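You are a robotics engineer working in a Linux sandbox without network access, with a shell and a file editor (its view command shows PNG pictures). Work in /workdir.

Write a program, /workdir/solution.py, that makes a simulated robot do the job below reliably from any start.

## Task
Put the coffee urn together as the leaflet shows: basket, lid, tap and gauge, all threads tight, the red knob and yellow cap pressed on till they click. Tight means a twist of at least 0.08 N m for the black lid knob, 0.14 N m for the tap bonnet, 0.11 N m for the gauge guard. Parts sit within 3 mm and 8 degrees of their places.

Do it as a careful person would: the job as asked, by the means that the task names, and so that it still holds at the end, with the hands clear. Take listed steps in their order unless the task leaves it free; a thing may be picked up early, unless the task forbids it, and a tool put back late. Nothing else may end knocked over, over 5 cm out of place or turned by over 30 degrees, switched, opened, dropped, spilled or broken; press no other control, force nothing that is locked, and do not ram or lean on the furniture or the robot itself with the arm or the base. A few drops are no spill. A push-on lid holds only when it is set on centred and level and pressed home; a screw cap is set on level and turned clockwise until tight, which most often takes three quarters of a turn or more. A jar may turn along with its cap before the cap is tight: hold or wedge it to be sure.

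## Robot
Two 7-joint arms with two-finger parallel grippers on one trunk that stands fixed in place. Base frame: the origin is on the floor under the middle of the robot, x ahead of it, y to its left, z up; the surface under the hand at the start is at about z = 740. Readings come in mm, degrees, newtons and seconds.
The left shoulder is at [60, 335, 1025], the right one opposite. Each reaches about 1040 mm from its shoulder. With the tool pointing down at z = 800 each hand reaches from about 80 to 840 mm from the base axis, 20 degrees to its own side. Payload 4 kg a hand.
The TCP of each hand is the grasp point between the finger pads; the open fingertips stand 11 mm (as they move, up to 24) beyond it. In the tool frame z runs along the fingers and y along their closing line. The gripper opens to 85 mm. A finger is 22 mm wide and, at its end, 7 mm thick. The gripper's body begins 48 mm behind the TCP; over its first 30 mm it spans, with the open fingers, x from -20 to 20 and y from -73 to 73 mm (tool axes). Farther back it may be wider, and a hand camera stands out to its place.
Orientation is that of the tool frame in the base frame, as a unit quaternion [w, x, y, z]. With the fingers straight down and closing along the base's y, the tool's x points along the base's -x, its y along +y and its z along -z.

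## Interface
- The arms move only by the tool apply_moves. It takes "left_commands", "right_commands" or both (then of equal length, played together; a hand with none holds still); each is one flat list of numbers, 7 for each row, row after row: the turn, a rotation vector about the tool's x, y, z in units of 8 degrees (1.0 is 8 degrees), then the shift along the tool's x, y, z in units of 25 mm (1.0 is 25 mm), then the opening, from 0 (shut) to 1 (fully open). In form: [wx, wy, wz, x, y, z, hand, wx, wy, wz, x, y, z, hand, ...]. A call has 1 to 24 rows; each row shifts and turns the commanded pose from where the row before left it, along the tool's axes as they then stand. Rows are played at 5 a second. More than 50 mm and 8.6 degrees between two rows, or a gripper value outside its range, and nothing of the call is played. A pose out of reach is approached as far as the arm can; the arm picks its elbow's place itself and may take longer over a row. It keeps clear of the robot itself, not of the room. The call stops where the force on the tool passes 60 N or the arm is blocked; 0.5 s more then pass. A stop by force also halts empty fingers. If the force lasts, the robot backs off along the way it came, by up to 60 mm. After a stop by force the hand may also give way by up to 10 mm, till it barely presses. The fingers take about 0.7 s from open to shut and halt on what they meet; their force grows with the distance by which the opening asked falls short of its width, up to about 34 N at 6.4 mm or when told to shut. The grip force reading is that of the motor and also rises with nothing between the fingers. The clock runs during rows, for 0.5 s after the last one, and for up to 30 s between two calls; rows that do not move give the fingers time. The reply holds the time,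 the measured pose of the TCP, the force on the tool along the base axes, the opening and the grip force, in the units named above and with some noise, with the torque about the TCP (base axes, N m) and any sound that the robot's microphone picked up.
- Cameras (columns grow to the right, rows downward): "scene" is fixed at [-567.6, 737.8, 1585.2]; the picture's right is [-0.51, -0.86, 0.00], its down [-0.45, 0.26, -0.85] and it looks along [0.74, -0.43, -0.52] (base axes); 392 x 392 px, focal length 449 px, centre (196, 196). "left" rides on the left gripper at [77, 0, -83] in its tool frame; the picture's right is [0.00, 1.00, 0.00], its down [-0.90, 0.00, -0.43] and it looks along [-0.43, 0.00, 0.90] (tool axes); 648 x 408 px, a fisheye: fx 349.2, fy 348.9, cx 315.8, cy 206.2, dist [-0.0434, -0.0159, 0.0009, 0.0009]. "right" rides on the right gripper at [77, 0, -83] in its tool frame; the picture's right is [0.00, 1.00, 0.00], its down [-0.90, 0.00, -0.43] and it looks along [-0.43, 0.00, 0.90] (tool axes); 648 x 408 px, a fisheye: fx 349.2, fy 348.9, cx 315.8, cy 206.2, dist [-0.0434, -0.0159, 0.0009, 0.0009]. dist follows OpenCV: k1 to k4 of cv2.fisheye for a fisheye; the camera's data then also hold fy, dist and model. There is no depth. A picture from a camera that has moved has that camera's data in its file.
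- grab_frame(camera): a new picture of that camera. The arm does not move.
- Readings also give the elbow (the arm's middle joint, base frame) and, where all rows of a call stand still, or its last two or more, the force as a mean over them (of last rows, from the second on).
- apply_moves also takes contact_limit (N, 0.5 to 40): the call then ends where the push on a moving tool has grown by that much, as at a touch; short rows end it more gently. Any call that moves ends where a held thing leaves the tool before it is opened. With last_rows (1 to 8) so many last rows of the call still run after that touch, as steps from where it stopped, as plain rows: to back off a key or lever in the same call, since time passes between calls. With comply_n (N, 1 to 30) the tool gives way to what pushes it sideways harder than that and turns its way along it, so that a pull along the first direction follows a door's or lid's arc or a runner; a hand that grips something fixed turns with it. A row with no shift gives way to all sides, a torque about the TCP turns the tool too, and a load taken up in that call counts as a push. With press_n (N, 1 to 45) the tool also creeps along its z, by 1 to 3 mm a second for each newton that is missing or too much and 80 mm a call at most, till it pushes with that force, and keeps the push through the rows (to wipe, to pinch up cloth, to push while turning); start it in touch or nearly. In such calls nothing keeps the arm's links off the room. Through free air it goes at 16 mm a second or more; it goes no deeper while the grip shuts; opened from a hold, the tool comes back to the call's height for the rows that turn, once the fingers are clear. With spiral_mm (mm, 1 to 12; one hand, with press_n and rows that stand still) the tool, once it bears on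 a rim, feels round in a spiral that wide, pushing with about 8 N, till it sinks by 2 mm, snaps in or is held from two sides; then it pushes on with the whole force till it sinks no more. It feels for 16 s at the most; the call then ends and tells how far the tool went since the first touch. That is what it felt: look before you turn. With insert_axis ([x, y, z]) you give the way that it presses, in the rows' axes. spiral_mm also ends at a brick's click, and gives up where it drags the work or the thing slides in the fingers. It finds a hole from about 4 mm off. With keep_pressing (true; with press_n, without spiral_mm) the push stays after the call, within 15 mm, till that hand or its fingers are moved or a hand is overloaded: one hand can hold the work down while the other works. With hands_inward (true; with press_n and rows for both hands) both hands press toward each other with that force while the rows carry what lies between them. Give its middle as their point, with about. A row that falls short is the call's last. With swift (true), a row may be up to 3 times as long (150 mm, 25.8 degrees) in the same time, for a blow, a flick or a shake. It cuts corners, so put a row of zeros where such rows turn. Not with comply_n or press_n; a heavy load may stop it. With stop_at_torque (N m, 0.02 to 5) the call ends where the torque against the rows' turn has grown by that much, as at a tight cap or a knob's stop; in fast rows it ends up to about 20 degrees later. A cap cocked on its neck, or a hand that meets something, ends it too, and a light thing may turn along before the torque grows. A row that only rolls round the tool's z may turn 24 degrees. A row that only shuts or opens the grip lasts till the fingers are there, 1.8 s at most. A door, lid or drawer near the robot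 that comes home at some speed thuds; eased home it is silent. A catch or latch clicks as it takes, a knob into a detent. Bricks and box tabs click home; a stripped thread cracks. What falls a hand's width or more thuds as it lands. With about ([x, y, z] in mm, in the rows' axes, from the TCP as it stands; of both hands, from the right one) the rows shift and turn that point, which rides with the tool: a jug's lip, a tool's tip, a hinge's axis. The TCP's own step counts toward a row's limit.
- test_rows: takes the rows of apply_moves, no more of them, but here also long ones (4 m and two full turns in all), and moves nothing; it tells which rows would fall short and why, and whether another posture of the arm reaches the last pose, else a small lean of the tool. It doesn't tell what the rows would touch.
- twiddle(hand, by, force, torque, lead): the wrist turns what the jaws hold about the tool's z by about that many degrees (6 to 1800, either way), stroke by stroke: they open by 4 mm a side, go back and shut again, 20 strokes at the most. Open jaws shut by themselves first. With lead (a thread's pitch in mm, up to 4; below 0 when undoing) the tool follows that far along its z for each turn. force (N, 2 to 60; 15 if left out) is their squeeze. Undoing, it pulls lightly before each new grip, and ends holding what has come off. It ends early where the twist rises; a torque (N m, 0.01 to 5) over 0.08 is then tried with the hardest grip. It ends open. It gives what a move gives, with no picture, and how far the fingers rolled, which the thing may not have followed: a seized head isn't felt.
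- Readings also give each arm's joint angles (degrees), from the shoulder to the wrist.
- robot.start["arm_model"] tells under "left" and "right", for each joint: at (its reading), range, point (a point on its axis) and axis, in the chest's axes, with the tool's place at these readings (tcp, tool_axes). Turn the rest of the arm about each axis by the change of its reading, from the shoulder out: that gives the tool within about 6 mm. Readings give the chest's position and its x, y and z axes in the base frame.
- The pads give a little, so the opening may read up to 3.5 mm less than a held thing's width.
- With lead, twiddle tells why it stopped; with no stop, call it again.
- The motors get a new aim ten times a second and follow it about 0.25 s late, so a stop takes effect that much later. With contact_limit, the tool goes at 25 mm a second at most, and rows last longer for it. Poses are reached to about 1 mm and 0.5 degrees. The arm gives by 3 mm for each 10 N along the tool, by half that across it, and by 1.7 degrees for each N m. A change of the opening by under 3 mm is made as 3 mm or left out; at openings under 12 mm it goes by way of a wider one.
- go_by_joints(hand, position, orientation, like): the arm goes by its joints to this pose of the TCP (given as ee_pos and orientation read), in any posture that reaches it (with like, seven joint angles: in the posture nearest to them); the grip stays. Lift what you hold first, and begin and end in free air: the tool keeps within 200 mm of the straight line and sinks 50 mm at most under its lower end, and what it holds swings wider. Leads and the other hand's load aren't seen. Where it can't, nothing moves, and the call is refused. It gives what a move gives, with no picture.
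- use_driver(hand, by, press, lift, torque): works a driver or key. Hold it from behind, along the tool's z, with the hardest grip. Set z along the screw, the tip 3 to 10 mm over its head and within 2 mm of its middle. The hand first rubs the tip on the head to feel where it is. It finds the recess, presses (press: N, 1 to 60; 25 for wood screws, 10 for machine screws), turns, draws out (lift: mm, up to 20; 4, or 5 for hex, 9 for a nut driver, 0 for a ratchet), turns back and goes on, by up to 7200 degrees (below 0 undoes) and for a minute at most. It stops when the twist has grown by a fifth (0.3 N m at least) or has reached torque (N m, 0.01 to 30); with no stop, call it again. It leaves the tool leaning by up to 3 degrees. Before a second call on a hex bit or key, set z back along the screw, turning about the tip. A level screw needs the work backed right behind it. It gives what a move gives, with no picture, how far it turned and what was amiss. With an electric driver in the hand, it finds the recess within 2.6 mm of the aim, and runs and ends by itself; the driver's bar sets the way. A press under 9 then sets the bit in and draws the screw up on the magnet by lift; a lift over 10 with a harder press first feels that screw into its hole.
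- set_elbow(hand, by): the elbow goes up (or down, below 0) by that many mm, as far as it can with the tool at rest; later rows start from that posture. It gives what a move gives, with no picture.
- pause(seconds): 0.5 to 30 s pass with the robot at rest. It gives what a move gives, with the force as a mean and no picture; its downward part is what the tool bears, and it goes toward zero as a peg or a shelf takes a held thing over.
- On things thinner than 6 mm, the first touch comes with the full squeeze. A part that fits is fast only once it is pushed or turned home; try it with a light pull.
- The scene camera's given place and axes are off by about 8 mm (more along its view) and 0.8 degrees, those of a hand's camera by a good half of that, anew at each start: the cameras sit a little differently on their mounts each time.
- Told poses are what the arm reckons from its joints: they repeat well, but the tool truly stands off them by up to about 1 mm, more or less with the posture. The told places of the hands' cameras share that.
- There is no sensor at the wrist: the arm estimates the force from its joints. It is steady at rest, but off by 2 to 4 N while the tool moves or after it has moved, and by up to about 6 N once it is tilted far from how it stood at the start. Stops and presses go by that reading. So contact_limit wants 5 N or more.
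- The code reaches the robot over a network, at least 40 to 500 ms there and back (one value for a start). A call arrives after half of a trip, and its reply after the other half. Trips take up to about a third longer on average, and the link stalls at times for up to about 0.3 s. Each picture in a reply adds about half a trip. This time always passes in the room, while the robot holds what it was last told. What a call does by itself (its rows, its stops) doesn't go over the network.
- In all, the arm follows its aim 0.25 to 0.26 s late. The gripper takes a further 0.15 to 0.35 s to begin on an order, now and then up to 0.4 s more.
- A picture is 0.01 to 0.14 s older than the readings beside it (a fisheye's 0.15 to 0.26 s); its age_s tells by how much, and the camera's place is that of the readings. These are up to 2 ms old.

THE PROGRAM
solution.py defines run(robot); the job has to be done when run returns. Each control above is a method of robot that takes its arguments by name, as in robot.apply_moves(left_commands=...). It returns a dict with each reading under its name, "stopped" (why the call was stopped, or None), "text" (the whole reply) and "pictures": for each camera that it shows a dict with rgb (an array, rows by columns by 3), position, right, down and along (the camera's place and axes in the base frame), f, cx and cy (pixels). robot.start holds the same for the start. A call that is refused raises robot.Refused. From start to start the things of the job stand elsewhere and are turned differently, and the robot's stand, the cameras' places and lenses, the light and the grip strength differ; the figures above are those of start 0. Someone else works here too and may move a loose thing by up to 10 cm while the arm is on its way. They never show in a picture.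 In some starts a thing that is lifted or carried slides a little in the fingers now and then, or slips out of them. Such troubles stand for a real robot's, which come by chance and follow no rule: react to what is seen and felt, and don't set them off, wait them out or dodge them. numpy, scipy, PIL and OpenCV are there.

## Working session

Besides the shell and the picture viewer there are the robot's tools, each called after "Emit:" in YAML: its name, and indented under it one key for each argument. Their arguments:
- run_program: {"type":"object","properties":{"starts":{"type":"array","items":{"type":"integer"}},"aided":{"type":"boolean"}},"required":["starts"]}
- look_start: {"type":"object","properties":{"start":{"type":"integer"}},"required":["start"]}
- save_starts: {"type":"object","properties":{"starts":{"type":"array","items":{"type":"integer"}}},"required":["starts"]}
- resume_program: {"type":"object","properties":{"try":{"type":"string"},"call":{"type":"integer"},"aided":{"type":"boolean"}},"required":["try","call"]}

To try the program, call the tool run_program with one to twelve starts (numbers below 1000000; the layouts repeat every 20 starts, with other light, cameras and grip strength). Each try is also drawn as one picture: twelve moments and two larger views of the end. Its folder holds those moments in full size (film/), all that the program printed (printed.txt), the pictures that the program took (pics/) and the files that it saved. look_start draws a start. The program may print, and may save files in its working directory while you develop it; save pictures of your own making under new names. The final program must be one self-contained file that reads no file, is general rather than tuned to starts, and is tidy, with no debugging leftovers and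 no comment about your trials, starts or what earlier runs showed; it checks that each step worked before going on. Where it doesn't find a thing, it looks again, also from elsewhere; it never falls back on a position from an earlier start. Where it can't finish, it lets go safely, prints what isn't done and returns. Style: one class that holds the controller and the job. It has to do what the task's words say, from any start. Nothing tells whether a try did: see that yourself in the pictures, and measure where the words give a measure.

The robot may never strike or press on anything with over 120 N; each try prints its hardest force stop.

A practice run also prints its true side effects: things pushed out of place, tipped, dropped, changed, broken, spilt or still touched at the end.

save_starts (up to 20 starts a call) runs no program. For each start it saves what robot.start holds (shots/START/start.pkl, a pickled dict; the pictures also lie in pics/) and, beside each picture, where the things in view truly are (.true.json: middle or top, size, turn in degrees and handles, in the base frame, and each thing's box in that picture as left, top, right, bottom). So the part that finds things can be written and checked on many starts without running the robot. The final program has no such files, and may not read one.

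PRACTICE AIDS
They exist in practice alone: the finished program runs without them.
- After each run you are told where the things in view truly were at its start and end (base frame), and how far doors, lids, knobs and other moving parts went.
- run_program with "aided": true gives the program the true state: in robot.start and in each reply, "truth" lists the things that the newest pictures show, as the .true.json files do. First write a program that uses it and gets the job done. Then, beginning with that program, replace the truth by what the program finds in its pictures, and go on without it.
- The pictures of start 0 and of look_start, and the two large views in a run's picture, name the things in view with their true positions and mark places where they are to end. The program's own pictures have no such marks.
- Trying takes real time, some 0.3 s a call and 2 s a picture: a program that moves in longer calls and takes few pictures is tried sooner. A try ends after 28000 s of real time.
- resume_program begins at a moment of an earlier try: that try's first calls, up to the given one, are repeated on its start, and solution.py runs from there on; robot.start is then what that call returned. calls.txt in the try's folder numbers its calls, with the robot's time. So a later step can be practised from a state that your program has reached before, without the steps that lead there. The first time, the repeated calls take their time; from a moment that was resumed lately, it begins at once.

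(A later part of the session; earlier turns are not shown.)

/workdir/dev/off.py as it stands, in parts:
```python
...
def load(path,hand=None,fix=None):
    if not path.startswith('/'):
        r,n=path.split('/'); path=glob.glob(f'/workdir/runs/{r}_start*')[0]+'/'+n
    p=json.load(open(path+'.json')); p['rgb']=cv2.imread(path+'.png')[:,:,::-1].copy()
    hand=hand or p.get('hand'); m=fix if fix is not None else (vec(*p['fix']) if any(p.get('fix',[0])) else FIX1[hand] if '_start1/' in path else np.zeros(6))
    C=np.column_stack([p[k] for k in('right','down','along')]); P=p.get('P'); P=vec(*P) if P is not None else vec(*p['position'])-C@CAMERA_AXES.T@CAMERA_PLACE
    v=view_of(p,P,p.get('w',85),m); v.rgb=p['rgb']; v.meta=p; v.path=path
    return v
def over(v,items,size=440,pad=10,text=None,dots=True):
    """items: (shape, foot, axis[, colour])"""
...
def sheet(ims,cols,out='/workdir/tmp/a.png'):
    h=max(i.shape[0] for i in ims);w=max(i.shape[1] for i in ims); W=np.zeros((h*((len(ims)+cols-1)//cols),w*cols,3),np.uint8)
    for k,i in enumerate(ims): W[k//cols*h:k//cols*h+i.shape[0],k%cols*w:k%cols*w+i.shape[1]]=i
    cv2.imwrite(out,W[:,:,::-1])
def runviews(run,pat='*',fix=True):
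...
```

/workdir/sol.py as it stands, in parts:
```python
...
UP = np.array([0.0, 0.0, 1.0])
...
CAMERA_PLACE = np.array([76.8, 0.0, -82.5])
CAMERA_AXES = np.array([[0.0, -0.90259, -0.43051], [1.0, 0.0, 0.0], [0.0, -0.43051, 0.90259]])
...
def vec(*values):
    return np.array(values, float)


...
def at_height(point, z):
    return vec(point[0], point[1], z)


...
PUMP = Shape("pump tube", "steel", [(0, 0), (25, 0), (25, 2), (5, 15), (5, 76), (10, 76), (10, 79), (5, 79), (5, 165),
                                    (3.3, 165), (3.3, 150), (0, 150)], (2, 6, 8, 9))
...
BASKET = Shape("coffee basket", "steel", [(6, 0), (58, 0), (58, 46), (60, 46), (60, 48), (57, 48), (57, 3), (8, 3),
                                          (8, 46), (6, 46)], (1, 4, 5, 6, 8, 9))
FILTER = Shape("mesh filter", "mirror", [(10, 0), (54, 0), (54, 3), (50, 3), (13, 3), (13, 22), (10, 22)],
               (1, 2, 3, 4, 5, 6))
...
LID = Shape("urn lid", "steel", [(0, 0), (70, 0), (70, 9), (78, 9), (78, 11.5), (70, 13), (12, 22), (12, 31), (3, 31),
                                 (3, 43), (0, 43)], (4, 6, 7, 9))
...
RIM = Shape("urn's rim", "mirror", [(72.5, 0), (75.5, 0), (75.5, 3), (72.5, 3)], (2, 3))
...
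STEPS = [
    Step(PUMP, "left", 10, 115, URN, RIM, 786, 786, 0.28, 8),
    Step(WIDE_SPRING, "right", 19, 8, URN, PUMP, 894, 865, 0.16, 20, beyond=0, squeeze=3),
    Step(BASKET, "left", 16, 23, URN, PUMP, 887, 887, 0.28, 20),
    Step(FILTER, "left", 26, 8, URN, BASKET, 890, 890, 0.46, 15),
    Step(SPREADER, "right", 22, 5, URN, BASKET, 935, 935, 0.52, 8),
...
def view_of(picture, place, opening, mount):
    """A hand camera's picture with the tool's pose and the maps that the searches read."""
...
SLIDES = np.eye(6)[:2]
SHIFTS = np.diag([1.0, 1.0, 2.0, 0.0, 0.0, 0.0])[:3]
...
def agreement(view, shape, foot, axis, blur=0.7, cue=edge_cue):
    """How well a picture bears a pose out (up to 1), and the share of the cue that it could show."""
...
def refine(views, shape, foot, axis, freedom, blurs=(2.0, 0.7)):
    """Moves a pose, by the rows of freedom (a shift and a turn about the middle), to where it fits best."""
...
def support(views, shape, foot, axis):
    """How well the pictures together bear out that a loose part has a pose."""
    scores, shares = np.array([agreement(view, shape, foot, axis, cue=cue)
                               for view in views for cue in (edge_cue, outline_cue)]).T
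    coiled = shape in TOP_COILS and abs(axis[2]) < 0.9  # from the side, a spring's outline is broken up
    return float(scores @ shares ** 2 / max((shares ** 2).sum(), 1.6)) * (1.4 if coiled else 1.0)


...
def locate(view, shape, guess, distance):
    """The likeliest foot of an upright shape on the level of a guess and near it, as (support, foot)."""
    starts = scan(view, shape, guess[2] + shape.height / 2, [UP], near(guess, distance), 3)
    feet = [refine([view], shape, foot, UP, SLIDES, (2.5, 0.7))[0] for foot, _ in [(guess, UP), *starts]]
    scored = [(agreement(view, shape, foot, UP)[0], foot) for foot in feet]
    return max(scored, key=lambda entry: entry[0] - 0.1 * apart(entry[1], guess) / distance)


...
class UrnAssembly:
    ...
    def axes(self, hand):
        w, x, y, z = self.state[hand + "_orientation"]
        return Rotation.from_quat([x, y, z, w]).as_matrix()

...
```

```bash
cd /workdir && cat > tmp/d209b.py <<'E'
from off import *
import pickle
M=pickle.load(open('/workdir/tmp/m209.pkl','rb'))
P='/workdir/runs/047_start209/pics/%03d_%s'
def L(n,h='left',m=np.zeros(6),w=85):
    v=load(P%(n,h),h,m); 
    p=v.meta; C=np.column_stack([p[k] for k in('right','down','along')]); Pl=vec(*p['position'])-C@CAMERA_AXES.T@CAMERA_PLACE
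    u=view_of(p,Pl,w,m); u.rgb=v.rgb; u.meta=p; return u
ims=[]
for n in (306,324,346,394):
    v=L(n,'left',M['left'],24)
    for x in (-2,-1,0,1,2):
        print(n,x,[round(agreement(v,LID,v.place+v.axes@vec(x,0,z),v.axes@-UP,1.2)[0],2) for z in np.arange(44,56)])
    for z in (47.75,51.6):
        ims.append(over(v,[(LID,v.place+v.axes@vec(0,0,z),v.axes@-UP)],size=520,text='%d %.1f'%(n,z)))
for n in (293,295,297):
    v=L(n,'left',M['left'],40)
    f=vec(593,324,745)
    print(n,[(z,np.round(locate(v,LID,at_height(f,z),9)[0],2)) for z in range(739,752)],refine([v],LID,f,UP,SHIFTS))
ims=ims[:4]+[over(v,[(LID,locate(v,LID,f,9)[1],UP)],size=520)]
sheet(ims,3)
E
PYTHONPATH=dev:$PYTHONPATH python3 tmp/d209b.py; grep -h -A3 "held \[.* 4[0-9]\.\|grip urn lid\|INHAND urn lid\|lower urn lid" runs/037_start1*/printed.txt | grep "urn lid" | cut -c1-150 | head -60
```

```text
306 -2 [0.16, 0.18, 0.22, 0.26, 0.32, 0.36, 0.33, 0.25, 0.17, 0.12, 0.1, 0.11]
306 -1 [0.25, 0.3, 0.37, 0.47, 0.54, 0.53, 0.46, 0.31, 0.2, 0.16, 0.16, 0.17]
306 0 [0.3, 0.4, 0.53, 0.63, 0.65, 0.6, 0.47, 0.35, 0.28, 0.26, 0.24, 0.21]
306 1 [0.23, 0.37, 0.5, 0.59, 0.57, 0.44, 0.34, 0.33, 0.33, 0.3, 0.25, 0.21]
306 2 [0.18, 0.3, 0.39, 0.39, 0.29, 0.22, 0.22, 0.24, 0.25, 0.22, 0.18, 0.15]
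324 -2 [0.11, 0.1, 0.11, 0.14, 0.16, 0.17, 0.2, 0.23, 0.21, 0.15, 0.13, 0.11]
324 -1 [0.12, 0.13, 0.17, 0.19, 0.19, 0.21, 0.23, 0.2, 0.15, 0.13, 0.11, 0.1]
324 0 [0.22, 0.25, 0.27, 0.28, 0.29, 0.29, 0.23, 0.19, 0.17, 0.14, 0.13, 0.12]
324 1 [0.4, 0.42, 0.45, 0.47, 0.45, 0.39, 0.34, 0.26, 0.21, 0.18, 0.17, 0.17]
324 2 [0.43, 0.45, 0.46, 0.43, 0.41, 0.4, 0.38, 0.29, 0.22, 0.2, 0.19, 0.18]
346 -2 [0.11, 0.1, 0.09, 0.11, 0.15, 0.19, 0.22, 0.21, 0.18, 0.14, 0.12, 0.1]
346 -1 [0.11, 0.1, 0.13, 0.17, 0.2, 0.22, 0.23, 0.19, 0.14, 0.11, 0.1, 0.1]
346 0 [0.21, 0.25, 0.28, 0.3, 0.34, 0.32, 0.25, 0.19, 0.15, 0.13, 0.12, 0.11]
346 1 [0.35, 0.43, 0.48, 0.51, 0.5, 0.43, 0.32, 0.25, 0.21, 0.18, 0.15, 0.14]
346 2 [0.3, 0.39, 0.45, 0.44, 0.42, 0.41, 0.38, 0.31, 0.23, 0.18, 0.16, 0.16]
394 -2 [0.15, 0.14, 0.12, 0.15, 0.14, 0.11, 0.11, 0.16, 0.26, 0.35, 0.38, 0.32]
394 -1 [0.2, 0.21, 0.19, 0.16, 0.12, 0.13, 0.18, 0.28, 0.37, 0.41, 0.35, 0.28]
394 0 [0.32, 0.3, 0.23, 0.18, 0.16, 0.18, 0.24, 0.34, 0.39, 0.39, 0.32, 0.27]
394 1 [0.26, 0.21, 0.18, 0.18, 0.21, 0.23, 0.27, 0.3, 0.31, 0.28, 0.25, 0.24]
394 2 [0.15, 0.11, 0.12, 0.13, 0.15, 0.18, 0.19, 0.17, 0.16, 0.14, 0.14, 0.14]
293 [(739, np.float64(0.49)), (740, np.float64(0.51)), (741, np.float64(0.54)), (742, np.float64(0.57)), (743, np.float64(0.6)), (744, np.float64(0.64)), (745, np.float64(0.66)), (746, np.float64(0.68)), (747, np.float64(0.7)), (748, np.float64(0.7)), (749, np.float64(0.7)), (750, np.float64(0.68)), (751, np.float64(0.66))] (array([591.24, 323.74, 747.9 ]), array([0., 0., 1.]))
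295 [(739, np.float64(0.44)), (740, np.float64(0.43)), (741, np.float64(0.43)), (742, np.float64(0.53)), (743, np.float64(0.63)), (744, np.float64(0.71)), (745, np.float64(0.77)), (746, np.float64(0.81)), (747, np.float64(0.83)), (748, np.float64(0.83)), (749, np.float64(0.83)), (750, np.float64(0.83)), (751, np.float64(0.81))] (array([592.4 , 323.13, 748.34]), array([0., 0., 1.]))
297 [(739, np.float64(0.43)), (740, np.float64(0.47)), (741, np.float64(0.48)), (742, np.float64(0.51)), (743, np.float64(0.53)), (744, np.float64(0.48)), (745, np.float64(0.59)), (746, np.float64(0.7)), (747, np.float64(0.78)), (748, np.float64(0.8)), (749, np.float64(0.81)), (750, np.float64(0.78)), (751, np.float64(0.7))] (array([593.33, 323.27, 748.63]), array([0., 0., 1.]))
   grip urn lid 0.64 0.64 [0. 0. 0.] 0.0
   aim urn lid urn's rim 0.4 [493.65 111.64 952.  ] [  2.64  -0.48 212.  ]
   lower urn lid [1.02 0.18 0.2 ] t=443.2 l [492.7 112.  994.5] hd -27.3 lean [0.05 0.22] F [-0.5  1.5  4.3] Tz 0.26 w 24.0 33.7  
   seat urn lid 0.65 0.42 [  0.83   0.22 206.  ] True
   SEATED urn lid [492.0, 112.0, 967.0] tilt 0 z[946.0, 989.0] want 946
   grip urn lid 0.54 0.54 [0. 0. 0.] 0.0
   aim urn lid urn's rim 0.36 [495.47  47.84 952.  ] [ -0.06  -0.1  212.  ]
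   lower urn lid [-0.29 -0.38  0.3 ] t=411.9 l [495.   47.6 994.6] hd -33.4 lean [0.32 0.26] F [0.6 0.7 0.9] Tz 0.09 w 24.0 40.9 stopped in row 6 (lef
   seat urn lid 0.52 0.42 [ -0.39   0.09 206.  ] True
   SEATED urn lid [496.0, 47.0, 967.0] tilt 0 z[946.0, 989.0] want 946
   grip urn lid 0.53 0.53 [0. 0. 0.] 0.0
   aim urn lid urn's rim 0.42 [498.44 -21.46 952.  ] [ -0.31  -2.29 212.  ]
   lower urn lid [-0.55 -0.63  5.1 ] t=474.6 l [497.9 -19.7 999.2] hd -38.9 lean [0.29 0.14] F [-1.7  0.6 -1.6] Tz 0.15 w 23.4 35.6 stopped in row 6 (
   lower urn lid [-0.46 -1.37  4.11] t=477.3 l [497.6 -20.1 998.2] hd -38.9 lean [-0.11 -0.32] F [-2.6 -0.5  0.6] Tz 0.24 w 23.4 36.2 stopped in row 3
   lower urn lid [ 2.22 -2.02  5.  ] t=479.8 l [500.7 -21.  999.1] hd -38.9 lean [0.18 0.18] F [-2.8 -0.2  0.5] Tz 0.22 w 23.4 36.1 stopped in row 3 (
   lower urn lid [ 2.17 -0.49  4.61] t=482.4 l [499.9 -19.  998.7] hd -39.0 lean [-0.38 -0.72] F [-1.9 -1.7  2.2] Tz 0.19 w 24.1 35.6 stopped in row 3
   lower urn lid [-1.08 -0.39  3.3 ] t=484.7 l [497.5 -19.1 997.4] hd -39.2 lean [-0.14  0.29] F [ 0.5 -0.4  6.8] Tz 0.14 w 24.1 35.8  
   lower urn lid [-1.36 -1.09  3.1 ] t=487.3 l [497.8 -19.9 997.2] hd -39.2 lean [-0.02  0.98] F [-0.7 -0.6 -2.4] Tz 0.15 w 23.4 35.9 stopped in row 3
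   TRUE INHAND urn lid [ 0.77 -0.95  1.92] tilt 2 t 490.4
   grip urn lid 0.47 0.52 [-0.  0.  2.] 0.0
   aim urn lid urn's rim 0.4 [500.62 -23.38 952.  ] [  1.87  -4.22 212.  ]
   lower urn lid [ 0.77 -0.41  6.11] t=495.4 l [ 498.7  -19.5 1000.2] hd -39.2 lean [ 0.32 -0.48] F [-3.   0.  -0.7] Tz 0.08 w 23.4 35.8 stopped in ro
   lower urn lid [-0.68 -0.39  1.6 ] t=498.0 l [497.9 -18.8 995.7] hd -38.3 lean [-0.5  0.3] F [-0.3 -0.5  5.3] Tz 0.12 w 23.4 35.8  
   seat urn lid 0.54 0.42 [ -0.75  -0.01 206.  ] True
   SEATED urn lid [499.0, -20.0, 967.0] tilt 0 z[946.0, 989.0] want 946
   grip urn lid 0.54 0.54 [0. 0. 0.] 0.0
   aim urn lid urn's rim 0.39 [500.51 -48.14 952.  ] [  1.7  -0.6 212. ]
   lower urn lid [ 0.3  -0.58  0.2 ] t=454.6 l [499.4 -48.3 993.9] hd -40.9 lean [-0.15 -0.07] F [0.4 0.  1.7] Tz -0.06 w 24.0 43.1  
   seat urn lid 0.54 0.42 [  0.25  -0.13 206.  ] True
   SEATED urn lid [499.0, -48.0, 967.0] tilt 0 z[946.0, 989.0] want 946
urn lid: the left arm was stopped on its way (stopped in row 7 (left hand): the held thing left the tool; the commanded pose is now the measured one);
   grip urn lid 0.52 0.52 [0. 0. 0.] 0.0
   aim urn lid urn's rim 0.41 [506.8  -25.69 952.  ] [  0.44  -0.42 212.  ]
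   lower urn lid [ 0.72 -0.21  0.1 ] t=489.8 l [506.8 -25.3 993.2] hd -38.9 lean [-0.04 -0.11] F [ 0.2 -0.1 -1.2] Tz 0.2 w 24.1 38.8 stopped in row 6 
   seat urn lid 0.58 0.42 [  0.61   0.64 206.  ] True
   SEATED urn lid [507.0, -26.0, 967.0] tilt 0 z[946.0, 989.0] want 946
urn lid: the left arm was stopped on its way (stopped in row 18 (left hand): the held thing left the tool; the commanded pose is now the measured one)
   grip urn lid 0.47 0.5 [-1.04  0.    0.97] -1.9999999999426923
   aim urn lid urn's rim 0.41 [496.55  -0.51 952.  ] [  1.62  -1.82 212.  ]
   lower urn lid [ 0.77 -0.12  0.6 ] t=528.9 l [495.7   1.2 994. ] hd -37.6 lean [-0.22 -0.29] F [-2.6 -0.2  0.2] Tz 0.25 w 24.0 36.9  
   seat urn lid 0.53 0.42 [  0.06   0.15 206.  ] True
   SEATED urn lid [496.0, 1.0, 967.0] tilt 0 z[946.0, 989.0] want 946
   TRUE INHAND urn lid [-2.38  0.25  0.53] tilt 0 t 529.7
   grip urn lid 0.51 0.36 [ 1.01  0.   -0.  ] 1.9999999999426927
   aim urn lid urn's rim 0.45 [493.45 -37.88 952.  ] [  0.98  -2.57 212.  ]
   lower urn lid [ 0.68 -0.02  0.3 ] t=535.5 l [493.4 -35.6 994.1] hd -40.4 lean [-0.04 -0.11] F [ 0.5 -1.8  2.2] Tz 0.12 w 23.5 29.5  
   seat urn lid 0.5 0.42 [  0.12   0.38 206.  ] True
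   SEATED urn lid [492.0, -34.0, 967.0] tilt 0 z[946.0, 989.0] want 946
   grip urn lid 0.58 0.58 [0. 0. 0.] 0.0
   aim urn lid urn's rim 0.45 [493.48 -27.43 952.  ] [ -0.11  -0.02 212.  ]
   lower urn lid [ 0.71 -0.41  0.3 ] t=467.5 l [494.6 -28.  994.6] hd -39.9 lean [-0.15 -0.07] F [-1.1  3.9  6.9] Tz -0.12 w 23.9 34.1  
   seat urn lid 0.63 0.42 [  1.    0.3 206. ] True
   SEATED urn lid [494.0, -28.0, 967.0] tilt 0 z[946.0, 989.0] want 946
   grip urn lid 0.51 0.51 [-0.  0.  1.] 0.0
   aim urn lid urn's rim 0.42 [492.79   1.39 952.  ] [ -0.38  -0.2  212.  ]
   lower urn lid [ 0.04 -0.17  0.3 ] t=409.9 l [492.9   1.7 995. ] hd -37.3 lean [-0.18 -0.18] F [0.1 1.3 0.5] Tz 0.15 w 24.0 37.9 stopped in row 6 (l
   seat urn lid 0.6 0.42 [ -0.35  -0.16 206.  ] True
   SEATED urn lid [494.0, 1.0, 967.0] tilt 0 z[946.0, 989.0] want 946
   grip urn lid 0.52 0.52 [-0.  0.  1.] 0.0
   aim urn lid urn's rim 0.4 [495.22  -7.88 952.  ] [  3.52  -2.58 212.  ]
```

View /workdir/tmp/a.png

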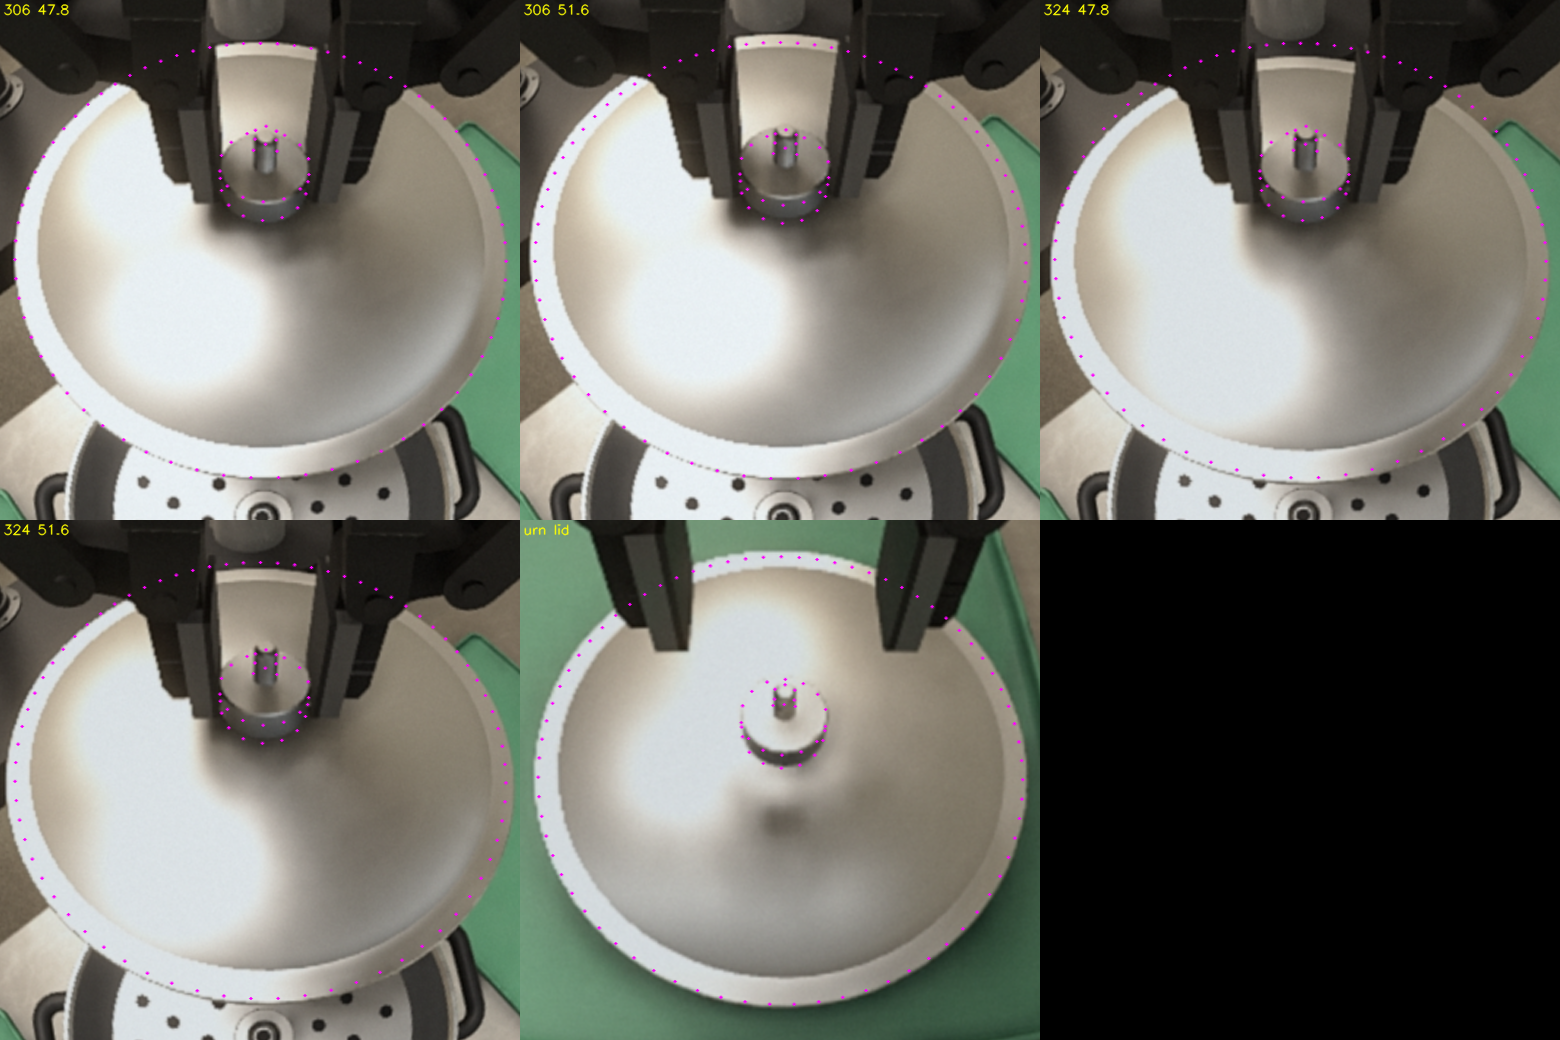

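```bash
cd /workdir && python3 - <<'E'
import json,glob
f=sorted(glob.glob('runs/037_start100/[0-9]*.json'))
T={}
for g in f:
    for t in json.load(open(g))['truth'] or []: T.setdefault(t['name'],t)
for k,t in T.items(): print(k,{a:b for a,b in t.items() if a not in('name','box','boxes')})
E
ls runs | tr '\n' ' '; ls runs/037_start100 | grep png | tr '\n' ' '; cat tmp/bias2.py
```

```text
coffee urn body {'centre': [485.0, 113.0, 847.0], 'size': [217.0, 227.0, 215.0], 'yaw': -103.0, 'tilt': 0, 'foot_top_z': [740.0, 955.0]}
pump tube {'centre': [552.0, 340.0, 827.0], 'size': [50.0, 50.0, 165.0], 'yaw': -92.0, 'tilt': 0, 'foot_top_z': [745.0, 910.0]}
wide basket spring {'centre': [475.0, -91.0, 756.0], 'size': [19.0, 19.0, 22.0], 'yaw': -90.0, 'tilt': 0, 'foot_top_z': [745.0, 767.0]}
coffee basket {'centre': [373.0, 372.0, 769.0], 'size': [120.0, 120.0, 48.0], 'yaw': -92.0, 'tilt': 0, 'foot_top_z': [745.0, 793.0]}
mesh filter {'centre': [374.0, 516.0, 756.0], 'size': [108.0, 108.0, 22.0], 'yaw': -92.0, 'tilt': 0, 'foot_top_z': [745.0, 767.0]}
water spreader {'centre': [565.0, -126.0, 753.0], 'size': [122.0, 122.0, 16.0], 'yaw': -90.0, 'tilt': 0, 'foot_top_z': [745.0, 761.0]}
urn lid {'centre': [536.0, 484.0, 766.0], 'size': [156.0, 156.0, 43.0], 'yaw': -92.0, 'tilt': 0, 'foot_top_z': [745.0, 788.0]}
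seat cup {'centre': [365.0, -91.0, 754.0], 'size': [19.0, 19.0, 18.0], 'yaw': -90.0, 'tilt': 0, 'foot_top_z': [745.0, 763.0]}
tap stem {'centre': [365.0, -156.0, 776.0], 'size': [18.0, 18.0, 62.0], 'yaw': -90.0, 'tilt': 0, 'foot_top_z': [745.0, 807.0]}
narrow tap spring {'centre': [419.0, -320.0, 755.0], 'size': [14.0, 14.0, 20.0], 'yaw': -80.0, 'tilt': 0, 'foot_top_z': [745.0, 765.0]}
gauge seal {'centre': [374.0, -261.0, 749.0], 'size': [15.0, 15.0, 9.0], 'yaw': 39.0, 'tilt': 0, 'foot_top_z': [745.0, 754.0]}
gauge tube {'centre': [590.0, -231.0, 807.0], 'size': [14.0, 14.0, 124.0], 'yaw': -90.0, 'tilt': 0, 'foot_top_z': [745.0, 869.0]}
black lid knob {'centre': [614.0, -379.0, 754.0], 'size': [34.0, 34.0, 28.0], 'yaw': -124.0, 'tilt': 0, 'foot_top_z': [740.0, 768.0]}
tap bonnet {'centre': [440.0, -151.0, 756.0], 'size': [36.0, 36.0, 23.0], 'yaw': -90.0, 'tilt': 0, 'foot_top_z': [745.0, 768.0]}
red tap knob {'centre': [435.0, -216.0, 760.0], 'size': [22.0, 22.0, 31.0], 'yaw': -90.0, 'tilt': 0, 'foot_top_z': [745.0, 776.0]}
gauge guard {'centre': [544.0, -407.0, 752.0], 'size': [30.0, 30.0, 131.0], 'yaw': -57.0, 'tilt': 92, 'foot_top_z': [731.0, 774.0]}
gauge cap {'centre': [331.0, -235.0, 754.0], 'size': [25.0, 25.0, 19.0], 'yaw': -105.0, 'tilt': 0, 'foot_top_z': [745.0, 764.0]}
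urn lid tray {'centre': [466.0, 437.0, 746.0], 'size': [290.0, 330.0, 12.0], 'yaw': -92.0, 'tilt': 0, 'foot_top_z': [740.0, 752.0]}
urn tap tray {'centre': [475.0, -191.0, 755.0], 'size': [290.0, 330.0, 30.0], 'yaw': -90.0, 'tilt': 0, 'foot_top_z': [740.0, 770.0]}
coffee urn leaflet {'centre': [798.0, 417.0, 873.0], 'size': [420.0, 193.0, 265.0], 'yaw': -81.0, 'tilt': 0, 'foot_top_z': [740.0, 1005.0]}
blue t-shirt {'centre': [828.0, -456.0, 789.0], 'corners': [[728.0, -506.0, 787.0], [932.0, -526.0, 754.0], [948.0, -381.0, 764.0], [731.0, -367.0, 770.0]], 'top_z': 881.0, 'own_corners': [[946.0, -460.0, 747.0], [803.0, -471.0, 746.0], [944.0, -392.0, 746.0], [901.0, -520.0, 746.0]], 'lies_open': 0.12, 'neck': [691.0, -434.0, 749.0]}
002_start1 003_start1 004_start1 005_start1 006_start1 007_start8 008_start1 009_start1 010_start1 011_start1 012_start1 013_start1 014_start1 015_start1 016_start1 017_start1 018_start1 019_start1 020_start1 021_start1 022_start1 023_start20 023_start29 024_start29 025_start29 026_start20 026_start22 026_start24 026_start26 026_start30 026_start34 026_start35 026_start36 027_start40 027_start43 027_start46 027_start49 027_start50 027_start55 028_start43 029_start43 030_start60 030_start61 030_start64 030_start66 030_start69 030_start70 030_start75 030_start76 031_start66 032_start81 032_start82 032_start84 032_start85 032_start87 032_start89 032_start91 032_start92 032_start93 032_start95 032_start97 032_start98 033_start92 034_start86 034_start88 034_start92 034_start95 035_start86 035_start87 035_start88 035_start89 035_start92 035_start95 036_start86 036_start88 036_start89 037_start100 037_start103 037_start106 037_start108 037_start109 037_start110 037_start112 037_start114 037_start115 037_start116 037_start118 037_start119 038_start120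 038_start122 038_start124 038_start126 038_start127 038_start129 038_start132 038_start133 038_start134 038_start136 038_start137 038_start138 039_start124 040_start124 041_start124 042_start134 043_start132 044_start132 045_start134 046_start134 047_start200 047_start201 047_start202 047_start203 047_start204 047_start205 047_start206 047_start207 047_start208 047_start209 047_start210 047_start211 048_start209 001_over_right.png 002_over_right.png 003_over_right.png 004_over_right.png 005_over_right.png 006_over_right.png 007_cal_right.png 008_cal_right.png 009_cal_right.png 010_cal_right.png 011_cal_right.png 012_cal_right.png 013_cal_right.png 014_cal_right.png 015_over_left.png 016_over_left.png 017_over_left.png 018_over_left.png 019_over_left.png 020_over_left.png 021_cal_left.png 022_cal_left.png 023_cal_left.png 024_cal_left.png 025_cal_left.png 026_cal_left.png 027_cal_left.png 028_cal_left.png 029_urn.png 030_urn.png 031_urn.png 032_urn.png 033_urn.png 034_urn.png 035_urn.png 036_urn.png 037_urn.png 038_urn.png 039_over_right.png 040_over_right.png 041_over_right.png 042_over_right.png 043_over_right.png 044_over_right.png 045_over_left.png 046_over_left.png 047_over_left.png 048_over_left.png 049_over_left.png 050_over_left.png 051_find_pump_tube.png 052_find_pump_tube.png 053_hover_pump_tube.png 054_aim_pump_tube.png 055_seat_pump_tube.png 056_find_wide_basket_spring.png 057_find_wide_basket_spring.png 058_hover_wide_basket_spring.png 059_aim_wide_basket_spring.png 060_seat_wide_basket_spring.png 061_find_coffee_basket.png 062_find_coffee_basket.png 063_hover_coffee_basket.png 064_aim_coffee_basket.png 065_seat_coffee_basket.png 066_find_mesh_filter.png 067_find_mesh_filter.png 068_hover_mesh_filter.png 069_aim_mesh_filter.png 070_seat_mesh_filter.png 071_find_water_spreader.png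 072_find_water_spreader.png 073_hover_water_spreader.png 074_aim_water_spreader.png 075_seat_water_spreader.png 076_rim.png 077_find_urn_lid.png 078_find_urn_lid.png 079_hover_urn_lid.png 080_aim_urn_lid.png 081_seat_urn_lid.png 082_find_black_lid_knob.png 083_find_black_lid_knob.png 084_hover_black_lid_knob.png 085_aim_black_lid_knob.png 086_seat_black_lid_knob.png 087_find_seat_cup.png 088_find_seat_cup.png 089_hover_seat_cup.png 090_aim_seat_cup.png 091_seat_seat_cup.png 092_find_tap_stem.png 093_find_tap_stem.png 094_hover_tap_stem.png 095_aim_tap_stem.png 096_seat_tap_stem.png 097_find_narrow_tap_spring.png 098_find_narrow_tap_spring.png 099_hover_narrow_tap_spring.png 100_aim_narrow_tap_spring.png 101_seat_narrow_tap_spring.png 102_find_tap_bonnet.png 103_find_tap_bonnet.png 104_hover_tap_bonnet.png 105_aim_tap_bonnet.png 106_seat_tap_bonnet.png 107_find_red_tap_knob.png 108_find_red_tap_knob.png 109_hover_red_tap_knob.png 110_aim_red_tap_knob.png 111_seat_red_tap_knob.png 112_find_gauge_seal.png 113_find_gauge_seal.png 114_hover_gauge_seal.png 115_find_gauge_seal.png 116_find_gauge_seal.png 117_hover_gauge_seal.png 118_aim_gauge_seal.png 119_aim_gauge_seal.png 120_seat_gauge_seal.png 121_find_gauge_tube.png 122_find_gauge_tube.png 123_hover_gauge_tube.png 124_aim_gauge_tube.png 125_seat_gauge_tube.png 126_find_gauge_guard.png 127_find_gauge_guard.png 128_hover_gauge_guard.png 129_spot_gauge_guard.png 130_find_gauge_guard.png 131_find_gauge_guard.png 132_hover_gauge_guard.png 133_aim_gauge_guard.png 134_seat_gauge_guard.png 135_find_gauge_cap.png 136_find_gauge_cap.png 137_hover_gauge_cap.png 138_aim_gauge_cap.png 139_seat_gauge_cap.png film.png import sys,glob,json,re,numpy as np
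sys.path.insert(0,'.')
from sol import *
np.set_printoptions(precision=2,suppress=True,linewidth=150)
def arr(s): return np.array([float(x) for x in s.replace(',',' ').split()])
for step in STEPS:
    n=step.part.name; R=[]; L=[]
    for d in sorted(glob.glob('runs/03[0-7]_*')+glob.glob('runs/027_*')):
        t=open(d+'/printed.txt').read()
        m=list(re.finditer(r'aim %s %s (\S+) \[([^\]]*)\] \[([^\]]*)\]'%(n,step.guide.name),t)); fs=sorted(glob.glob(d+'/*aim_%s.json'%n.replace(' ','_')))
        if len(m)!=1 or len(fs)!=1: continue
        m=m[0]; pre=t[:m.start()]; hh=re.findall(r'held \[([^\]]*)\]',pre)
        if not hh: continue
        held=arr(hh[-1]); e=json.load(open(fs[0])); u,_,vt=np.linalg.svd(np.column_stack([e[k] for k in('right','down','along')])); A=u@vt@CAMERA_AXES.T
        tr={x['name']:x for x in e['truth']}
        fin=re.findall(r' SEATED %s \[([^\]]*)\] tilt [01] '%n,t[m.end():])
        if n not in tr or not fin: continue
        dh=np.array(tr[n]['centre'])-(np.array(e['P'])+A@held+UP*step.part.height/2)
        ds=arr(fin[0])-arr(m.group(2)); o=unit(A[:,0]*[1,1,0]); s=np.cross(UP,o)
        lows=re.findall(r'lower %s \[([^\]]*)\]'%n,t[m.end():]); low=arr(lows[-1]); shift=arr(m.group(3))
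        if np.linalg.norm((dh-ds)[:2])<4: R.append([dh@o,dh@s,ds@o,ds@s,(dh-ds)@o,(dh-ds)@s,low@o,low@s,shift@o,shift@s]); L.append(len(lows))
    R=np.array(R)
    if len(R): print('%-19s n%2d retries %2d hand %s site %s err %s sd %s low %s seen-known %s'%(n,len(R),sum(l>1 for l in L),R.mean(0)[:2],R.mean(0)[2:4],R.mean(0)[4:6],R.std(0)[4:6],R.mean(0)[6:8],R.mean(0)[8:]))
```

```bash
cd /workdir && cat > tmp/zbias.py <<'E'
from off import *
from multiprocessing import Pool
def one(d):
    out=[]
    r=os.path.basename(d)
    for s in STEPS:
        p=s.part; vs=runviews(r,'*find_'+p.name.replace(' ','_'))[:2]
        if len(vs)<2: continue
        t=[x for x in vs[1].meta['truth'] or [] if x['name']==p.name]
        if not t or t[0]['tilt']>1: continue
        f=at_height(t[0]['centre'],t[0]['foot_top_z'][0])
        lv=refine(vs,p,f,UP,SLIDES); fr=refine(vs,p,f,UP,SHIFTS,(3,1.5,.7))
        R=lambda pose:np.mean([support([v],p,*pose) for v in vs])
        out.append((p.name,r,fr[0][2]-f[2],R(fr)/R(lv),R(lv)))
    return out
with Pool(os.cpu_count()) as P: res=sum(P.map(one,sorted(glob.glob('/workdir/runs/037_*')+glob.glob('/workdir/runs/032_*'))),[])
for s in STEPS:
    a=np.array([x[2:] for x in res if x[0]==s.part.name])
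    if len(a): print('%-20s n%2d rise %.1f sd %.1f [%.1f %.1f] ratio %.2f max %.2f  adopted %d'%(s.part.name,len(a),a[:,0].mean(),a[:,0].std(),a[:,0].min(),a[:,0].max(),a[:,1].mean(),a[:,1].max(),((abs(a[:,0])>3)&(a[:,1]>1.1)).sum()))
E
nproc; time PYTHONPATH=dev:$PYTHONPATH python3 tmp/zbias.py
```

```text
2
pump tube            n24 rise 0.7 sd 1.1 [-1.0 2.7] ratio 1.00 max 1.02  adopted 0
wide basket spring   n24 rise -0.2 sd 1.1 [-1.8 2.5] ratio 1.00 max 1.01  adopted 0
coffee basket        n24 rise 0.1 sd 0.7 [-1.4 1.6] ratio 1.01 max 1.05  adopted 0
mesh filter          n24 rise -0.2 sd 0.6 [-1.5 0.9] ratio 1.00 max 1.01  adopted 0
water spreader       n24 rise -0.9 sd 0.9 [-3.2 0.9] ratio 0.99 max 1.03  adopted 0
urn lid              n24 rise -0.1 sd 0.7 [-1.4 1.6] ratio 1.00 max 1.11  adopted 0
black lid knob       n23 rise -1.7 sd 0.7 [-3.1 -0.3] ratio 1.00 max 1.04  adopted 0
seat cup             n22 rise -0.1 sd 0.9 [-2.7 0.9] ratio 1.00 max 1.01  adopted 0
tap stem             n22 rise -0.1 sd 0.6 [-1.1 1.1] ratio 1.00 max 1.02  adopted 0
narrow tap spring    n19 rise 0.7 sd 1.0 [-1.2 3.3] ratio 1.00 max 1.01  adopted 0
tap bonnet           n21 rise -0.4 sd 1.0 [-2.9 0.8] ratio 1.00 max 1.03  adopted 0
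red tap knob         n21 rise -0.9 sd 0.8 [-2.6 0.6] ratio 1.01 max 1.04  adopted 0
gauge seal           n21 rise -0.0 sd 0.7 [-1.6 1.6] ratio 1.00 max 1.03  adopted 0
gauge tube           n18 rise -0.1 sd 0.7 [-1.5 1.5] ratio 1.01 max 1.06  adopted 0
gauge guard          n 2 rise -0.8 sd 0.3 [-1.0 -0.5] ratio 1.01 max 1.01  adopted 0
gauge cap            n12 rise 2.1 sd 0.5 [1.0 3.1] ratio 1.01 max 1.06  adopted 0
real	0m29.120s
user	0m49.773s
sys	0m2.562s
```

```bash
cd /workdir && cat > tmp/d209c.py <<'E'
from off import *
import pickle
M=pickle.load(open('/workdir/tmp/m209.pkl','rb'))
P='/workdir/runs/047_start209/pics/%03d_%s'
def L(n,h='left',m=np.zeros(6),w=85):
    v=load(P%(n,h),h,m); 
    p=v.meta; C=np.column_stack([p[k] for k in('right','down','along')]); Pl=vec(*p['position'])-C@CAMERA_AXES.T@CAMERA_PLACE
    u=view_of(p,Pl,w,m); u.rgb=v.rgb; u.meta=p; return u
m=M['left']
T={PUMP:vec(617,181,745),BASKET:vec(436,203,745),FILTER:vec(429,347,745),LID:vec(593,324,745)}
for n in (43,46,48,51,53,55,58,60,64,66,69,71,74,76,159,161,163,212,215,217,239,241,243,293,295,297):
    v=L(n,'left',m); o=[]
    for p,f in T.items():
        a=agreement(v,p,f,UP)
        if a[1]>0.6:
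            g,_=refine([v],p,f,UP,SHIFTS,(3,1.5,.7)); s=agreement(v,p,g,UP)[0]
            if s>.4: o.append('%s %s %.2f'%(p.name[-6:],g-f,s))
    print(n,'%d'%v.eye[2],o, v.meta['f'],v.meta['fy'],v.meta['dist'] if n==43 else '')
for n in (180,235,260,290,363,381):
    v=L(n,'left',m); f=vec(498.4,-29.8,952); g,_=refine([v],RIM,f,UP,SHIFTS,(3,1.5,.7)); print(n,v.eye,g-f,agreement(v,RIM,g,UP))
v=L(295,'left',m); sheet([over(v,[(LID,refine([v],LID,T[LID],UP,SLIDES)[0],UP)],size=700),over(L(290,'left',m),[(RIM,vec(498.46,-29.64,952),UP)],size=700)],2)
E
PYTHONPATH=dev:$PYTHONPATH python3 tmp/d209c.py
```

```text
43 1110 ['basket [1.96 0.96 5.77] 0.78', 'filter [-0.16  0.82  2.52] 0.93'] 349.2 348.9 [-0.0434, -0.0159, 0.0009, 0.0009]
46 1110 ['p tube [-0.2   0.27  4.23] 0.70', 'basket [ 2.35 -0.2   6.65] 0.71', 'filter [-1.3  -0.12  0.79] 0.90', 'rn lid [-1.61  0.16  1.98] 0.78'] 349.2 348.9 
48 1111 ['p tube [-1.88 -1.2   2.37] 0.69', 'rn lid [-3.34 -1.44  2.13] 0.78'] 349.2 348.9 
51 1111 ['p tube [-1.29 -6.38 -0.46] 0.44', 'filter [-3.86 -3.29 -3.89] 0.88', 'rn lid [-0.88 -1.3   3.  ] 0.73'] 349.2 348.9 
53 1111 ['p tube [ 1.47 -4.04  0.64] 0.51', 'basket [4.14 3.61 9.8 ] 0.58', 'filter [ 0.49 -0.41  5.08] 0.92', 'rn lid [-0.76 -0.03  3.13] 0.80'] 349.2 348.9 
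55 1111 ['basket [3.57 4.14 8.81] 0.64', 'filter [ 1.02 -0.03  3.5 ] 0.94'] 349.2 348.9 
58 1042 ['filter [ 0.41 -0.18  3.6 ] 0.93', 'rn lid [0.32 0.36 1.92] 0.74'] 349.2 348.9 
60 1042 ['basket [3.2  2.93 6.2 ] 0.63', 'filter [1.1  0.37 2.84] 0.93'] 349.2 348.9 
64 1044 ['basket [1.61 5.69 7.64] 0.54', 'filter [0.34 1.36 3.15] 0.92', 'rn lid [0.08 1.44 3.32] 0.76'] 349.2 348.9 
66 1158 ['p tube [ 2.96 -0.91  1.89] 0.48', 'basket [1.25 6.51 9.62] 0.62', 'filter [-0.07  0.71  1.29] 0.92', 'rn lid [-0.28  1.54  2.54] 0.77'] 349.2 348.9 
69 1157 ['basket [4.06 3.32 9.01] 0.69', 'filter [0.61 0.31 2.21] 0.94'] 349.2 348.9 
71 1159 ['filter [ 0.3  -0.03  2.42] 0.95', 'rn lid [0.04 0.89 1.4 ] 0.78'] 349.2 348.9 
74 1084 ['basket [3.77 0.29 5.38] 0.78', 'filter [ 0.86 -0.17  1.85] 0.93'] 349.2 348.9 
76 1083 ['basket [3.33 4.09 6.19] 0.65', 'filter [1.11 0.93 2.63] 0.93'] 349.2 348.9 
159 1066 ['p tube [-1.38 -2.36 -0.76] 0.59', 'filter [-1.93 -0.78  2.56] 0.91', 'rn lid [-2.13 -1.08  3.78] 0.81'] 349.2 348.9 
161 1066 ['p tube [-1.18  0.41  3.86] 0.66', 'basket [ 2.66 -0.84  7.84] 0.61', 'filter [-10.08   5.59  -9.75] 0.85', 'rn lid [-2.26 -0.13  3.53] 0.77'] 349.2 348.9 
163 1016 ['p tube [-1.1   0.07  0.41] 0.63', 'rn lid [-0.71  0.06  3.24] 0.79'] 349.2 348.9 
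212 1005 ['basket [ 0.22 -0.44  4.52] 0.64', 'filter [-1.4   4.24  0.37] 0.88'] 349.2 348.9 
215 1006 ['basket [0.76 0.49 3.26] 0.78', 'filter [-0.36  0.7   2.6 ] 0.92', 'rn lid [-0.84  1.54  1.05] 0.69'] 349.2 348.9 
217 929 ['basket [1.32 0.35 3.  ] 0.54', 'filter [0.32 0.49 3.54] 0.92'] 349.2 348.9 
239 1006 ['filter [0.04 0.41 3.26] 0.94'] 349.2 348.9 
241 1006 ['filter [0.69 0.3  2.84] 0.93'] 349.2 348.9 
243 913 ['filter [1.5  0.18 4.29] 0.79'] 349.2 348.9 
293 1006 ['rn lid [-1.77 -0.23  2.84] 0.80'] 349.2 348.9 
295 1007 ['rn lid [-0.68 -0.88  3.55] 0.84'] 349.2 348.9 
297 929 ['rn lid [ 0.29 -0.76  3.68] 0.68'] 349.2 348.9 
180 [ 559.    -83.61 1090.5 ] [ 0.08 -0.07  0.47] (0.5721609195764723, 0.8541666666666666)
235 [ 560.44  -85.14 1096.15] [ 0.28 -0.43  0.6 ] (0.6207001271057242, 0.875)
260 [ 559.75  -83.9  1096.32] [ 0.14 -0.25  0.61] (0.6424015442291725, 0.8680555555555556)
290 [ 560.99  -83.1  1119.41] [0.07 0.11 0.24] (0.8302127897821334, 0.9930555555555556)
363 [ 560.4   -85.35 1117.56] [0.32 0.4  0.83] (0.8142262276663328, 0.9930555555555556)
381 [ 559.79  -84.32 1118.8 ] [-0.   -0.01  0.21] (0.8367559328233348, 0.9930555555555556)
```

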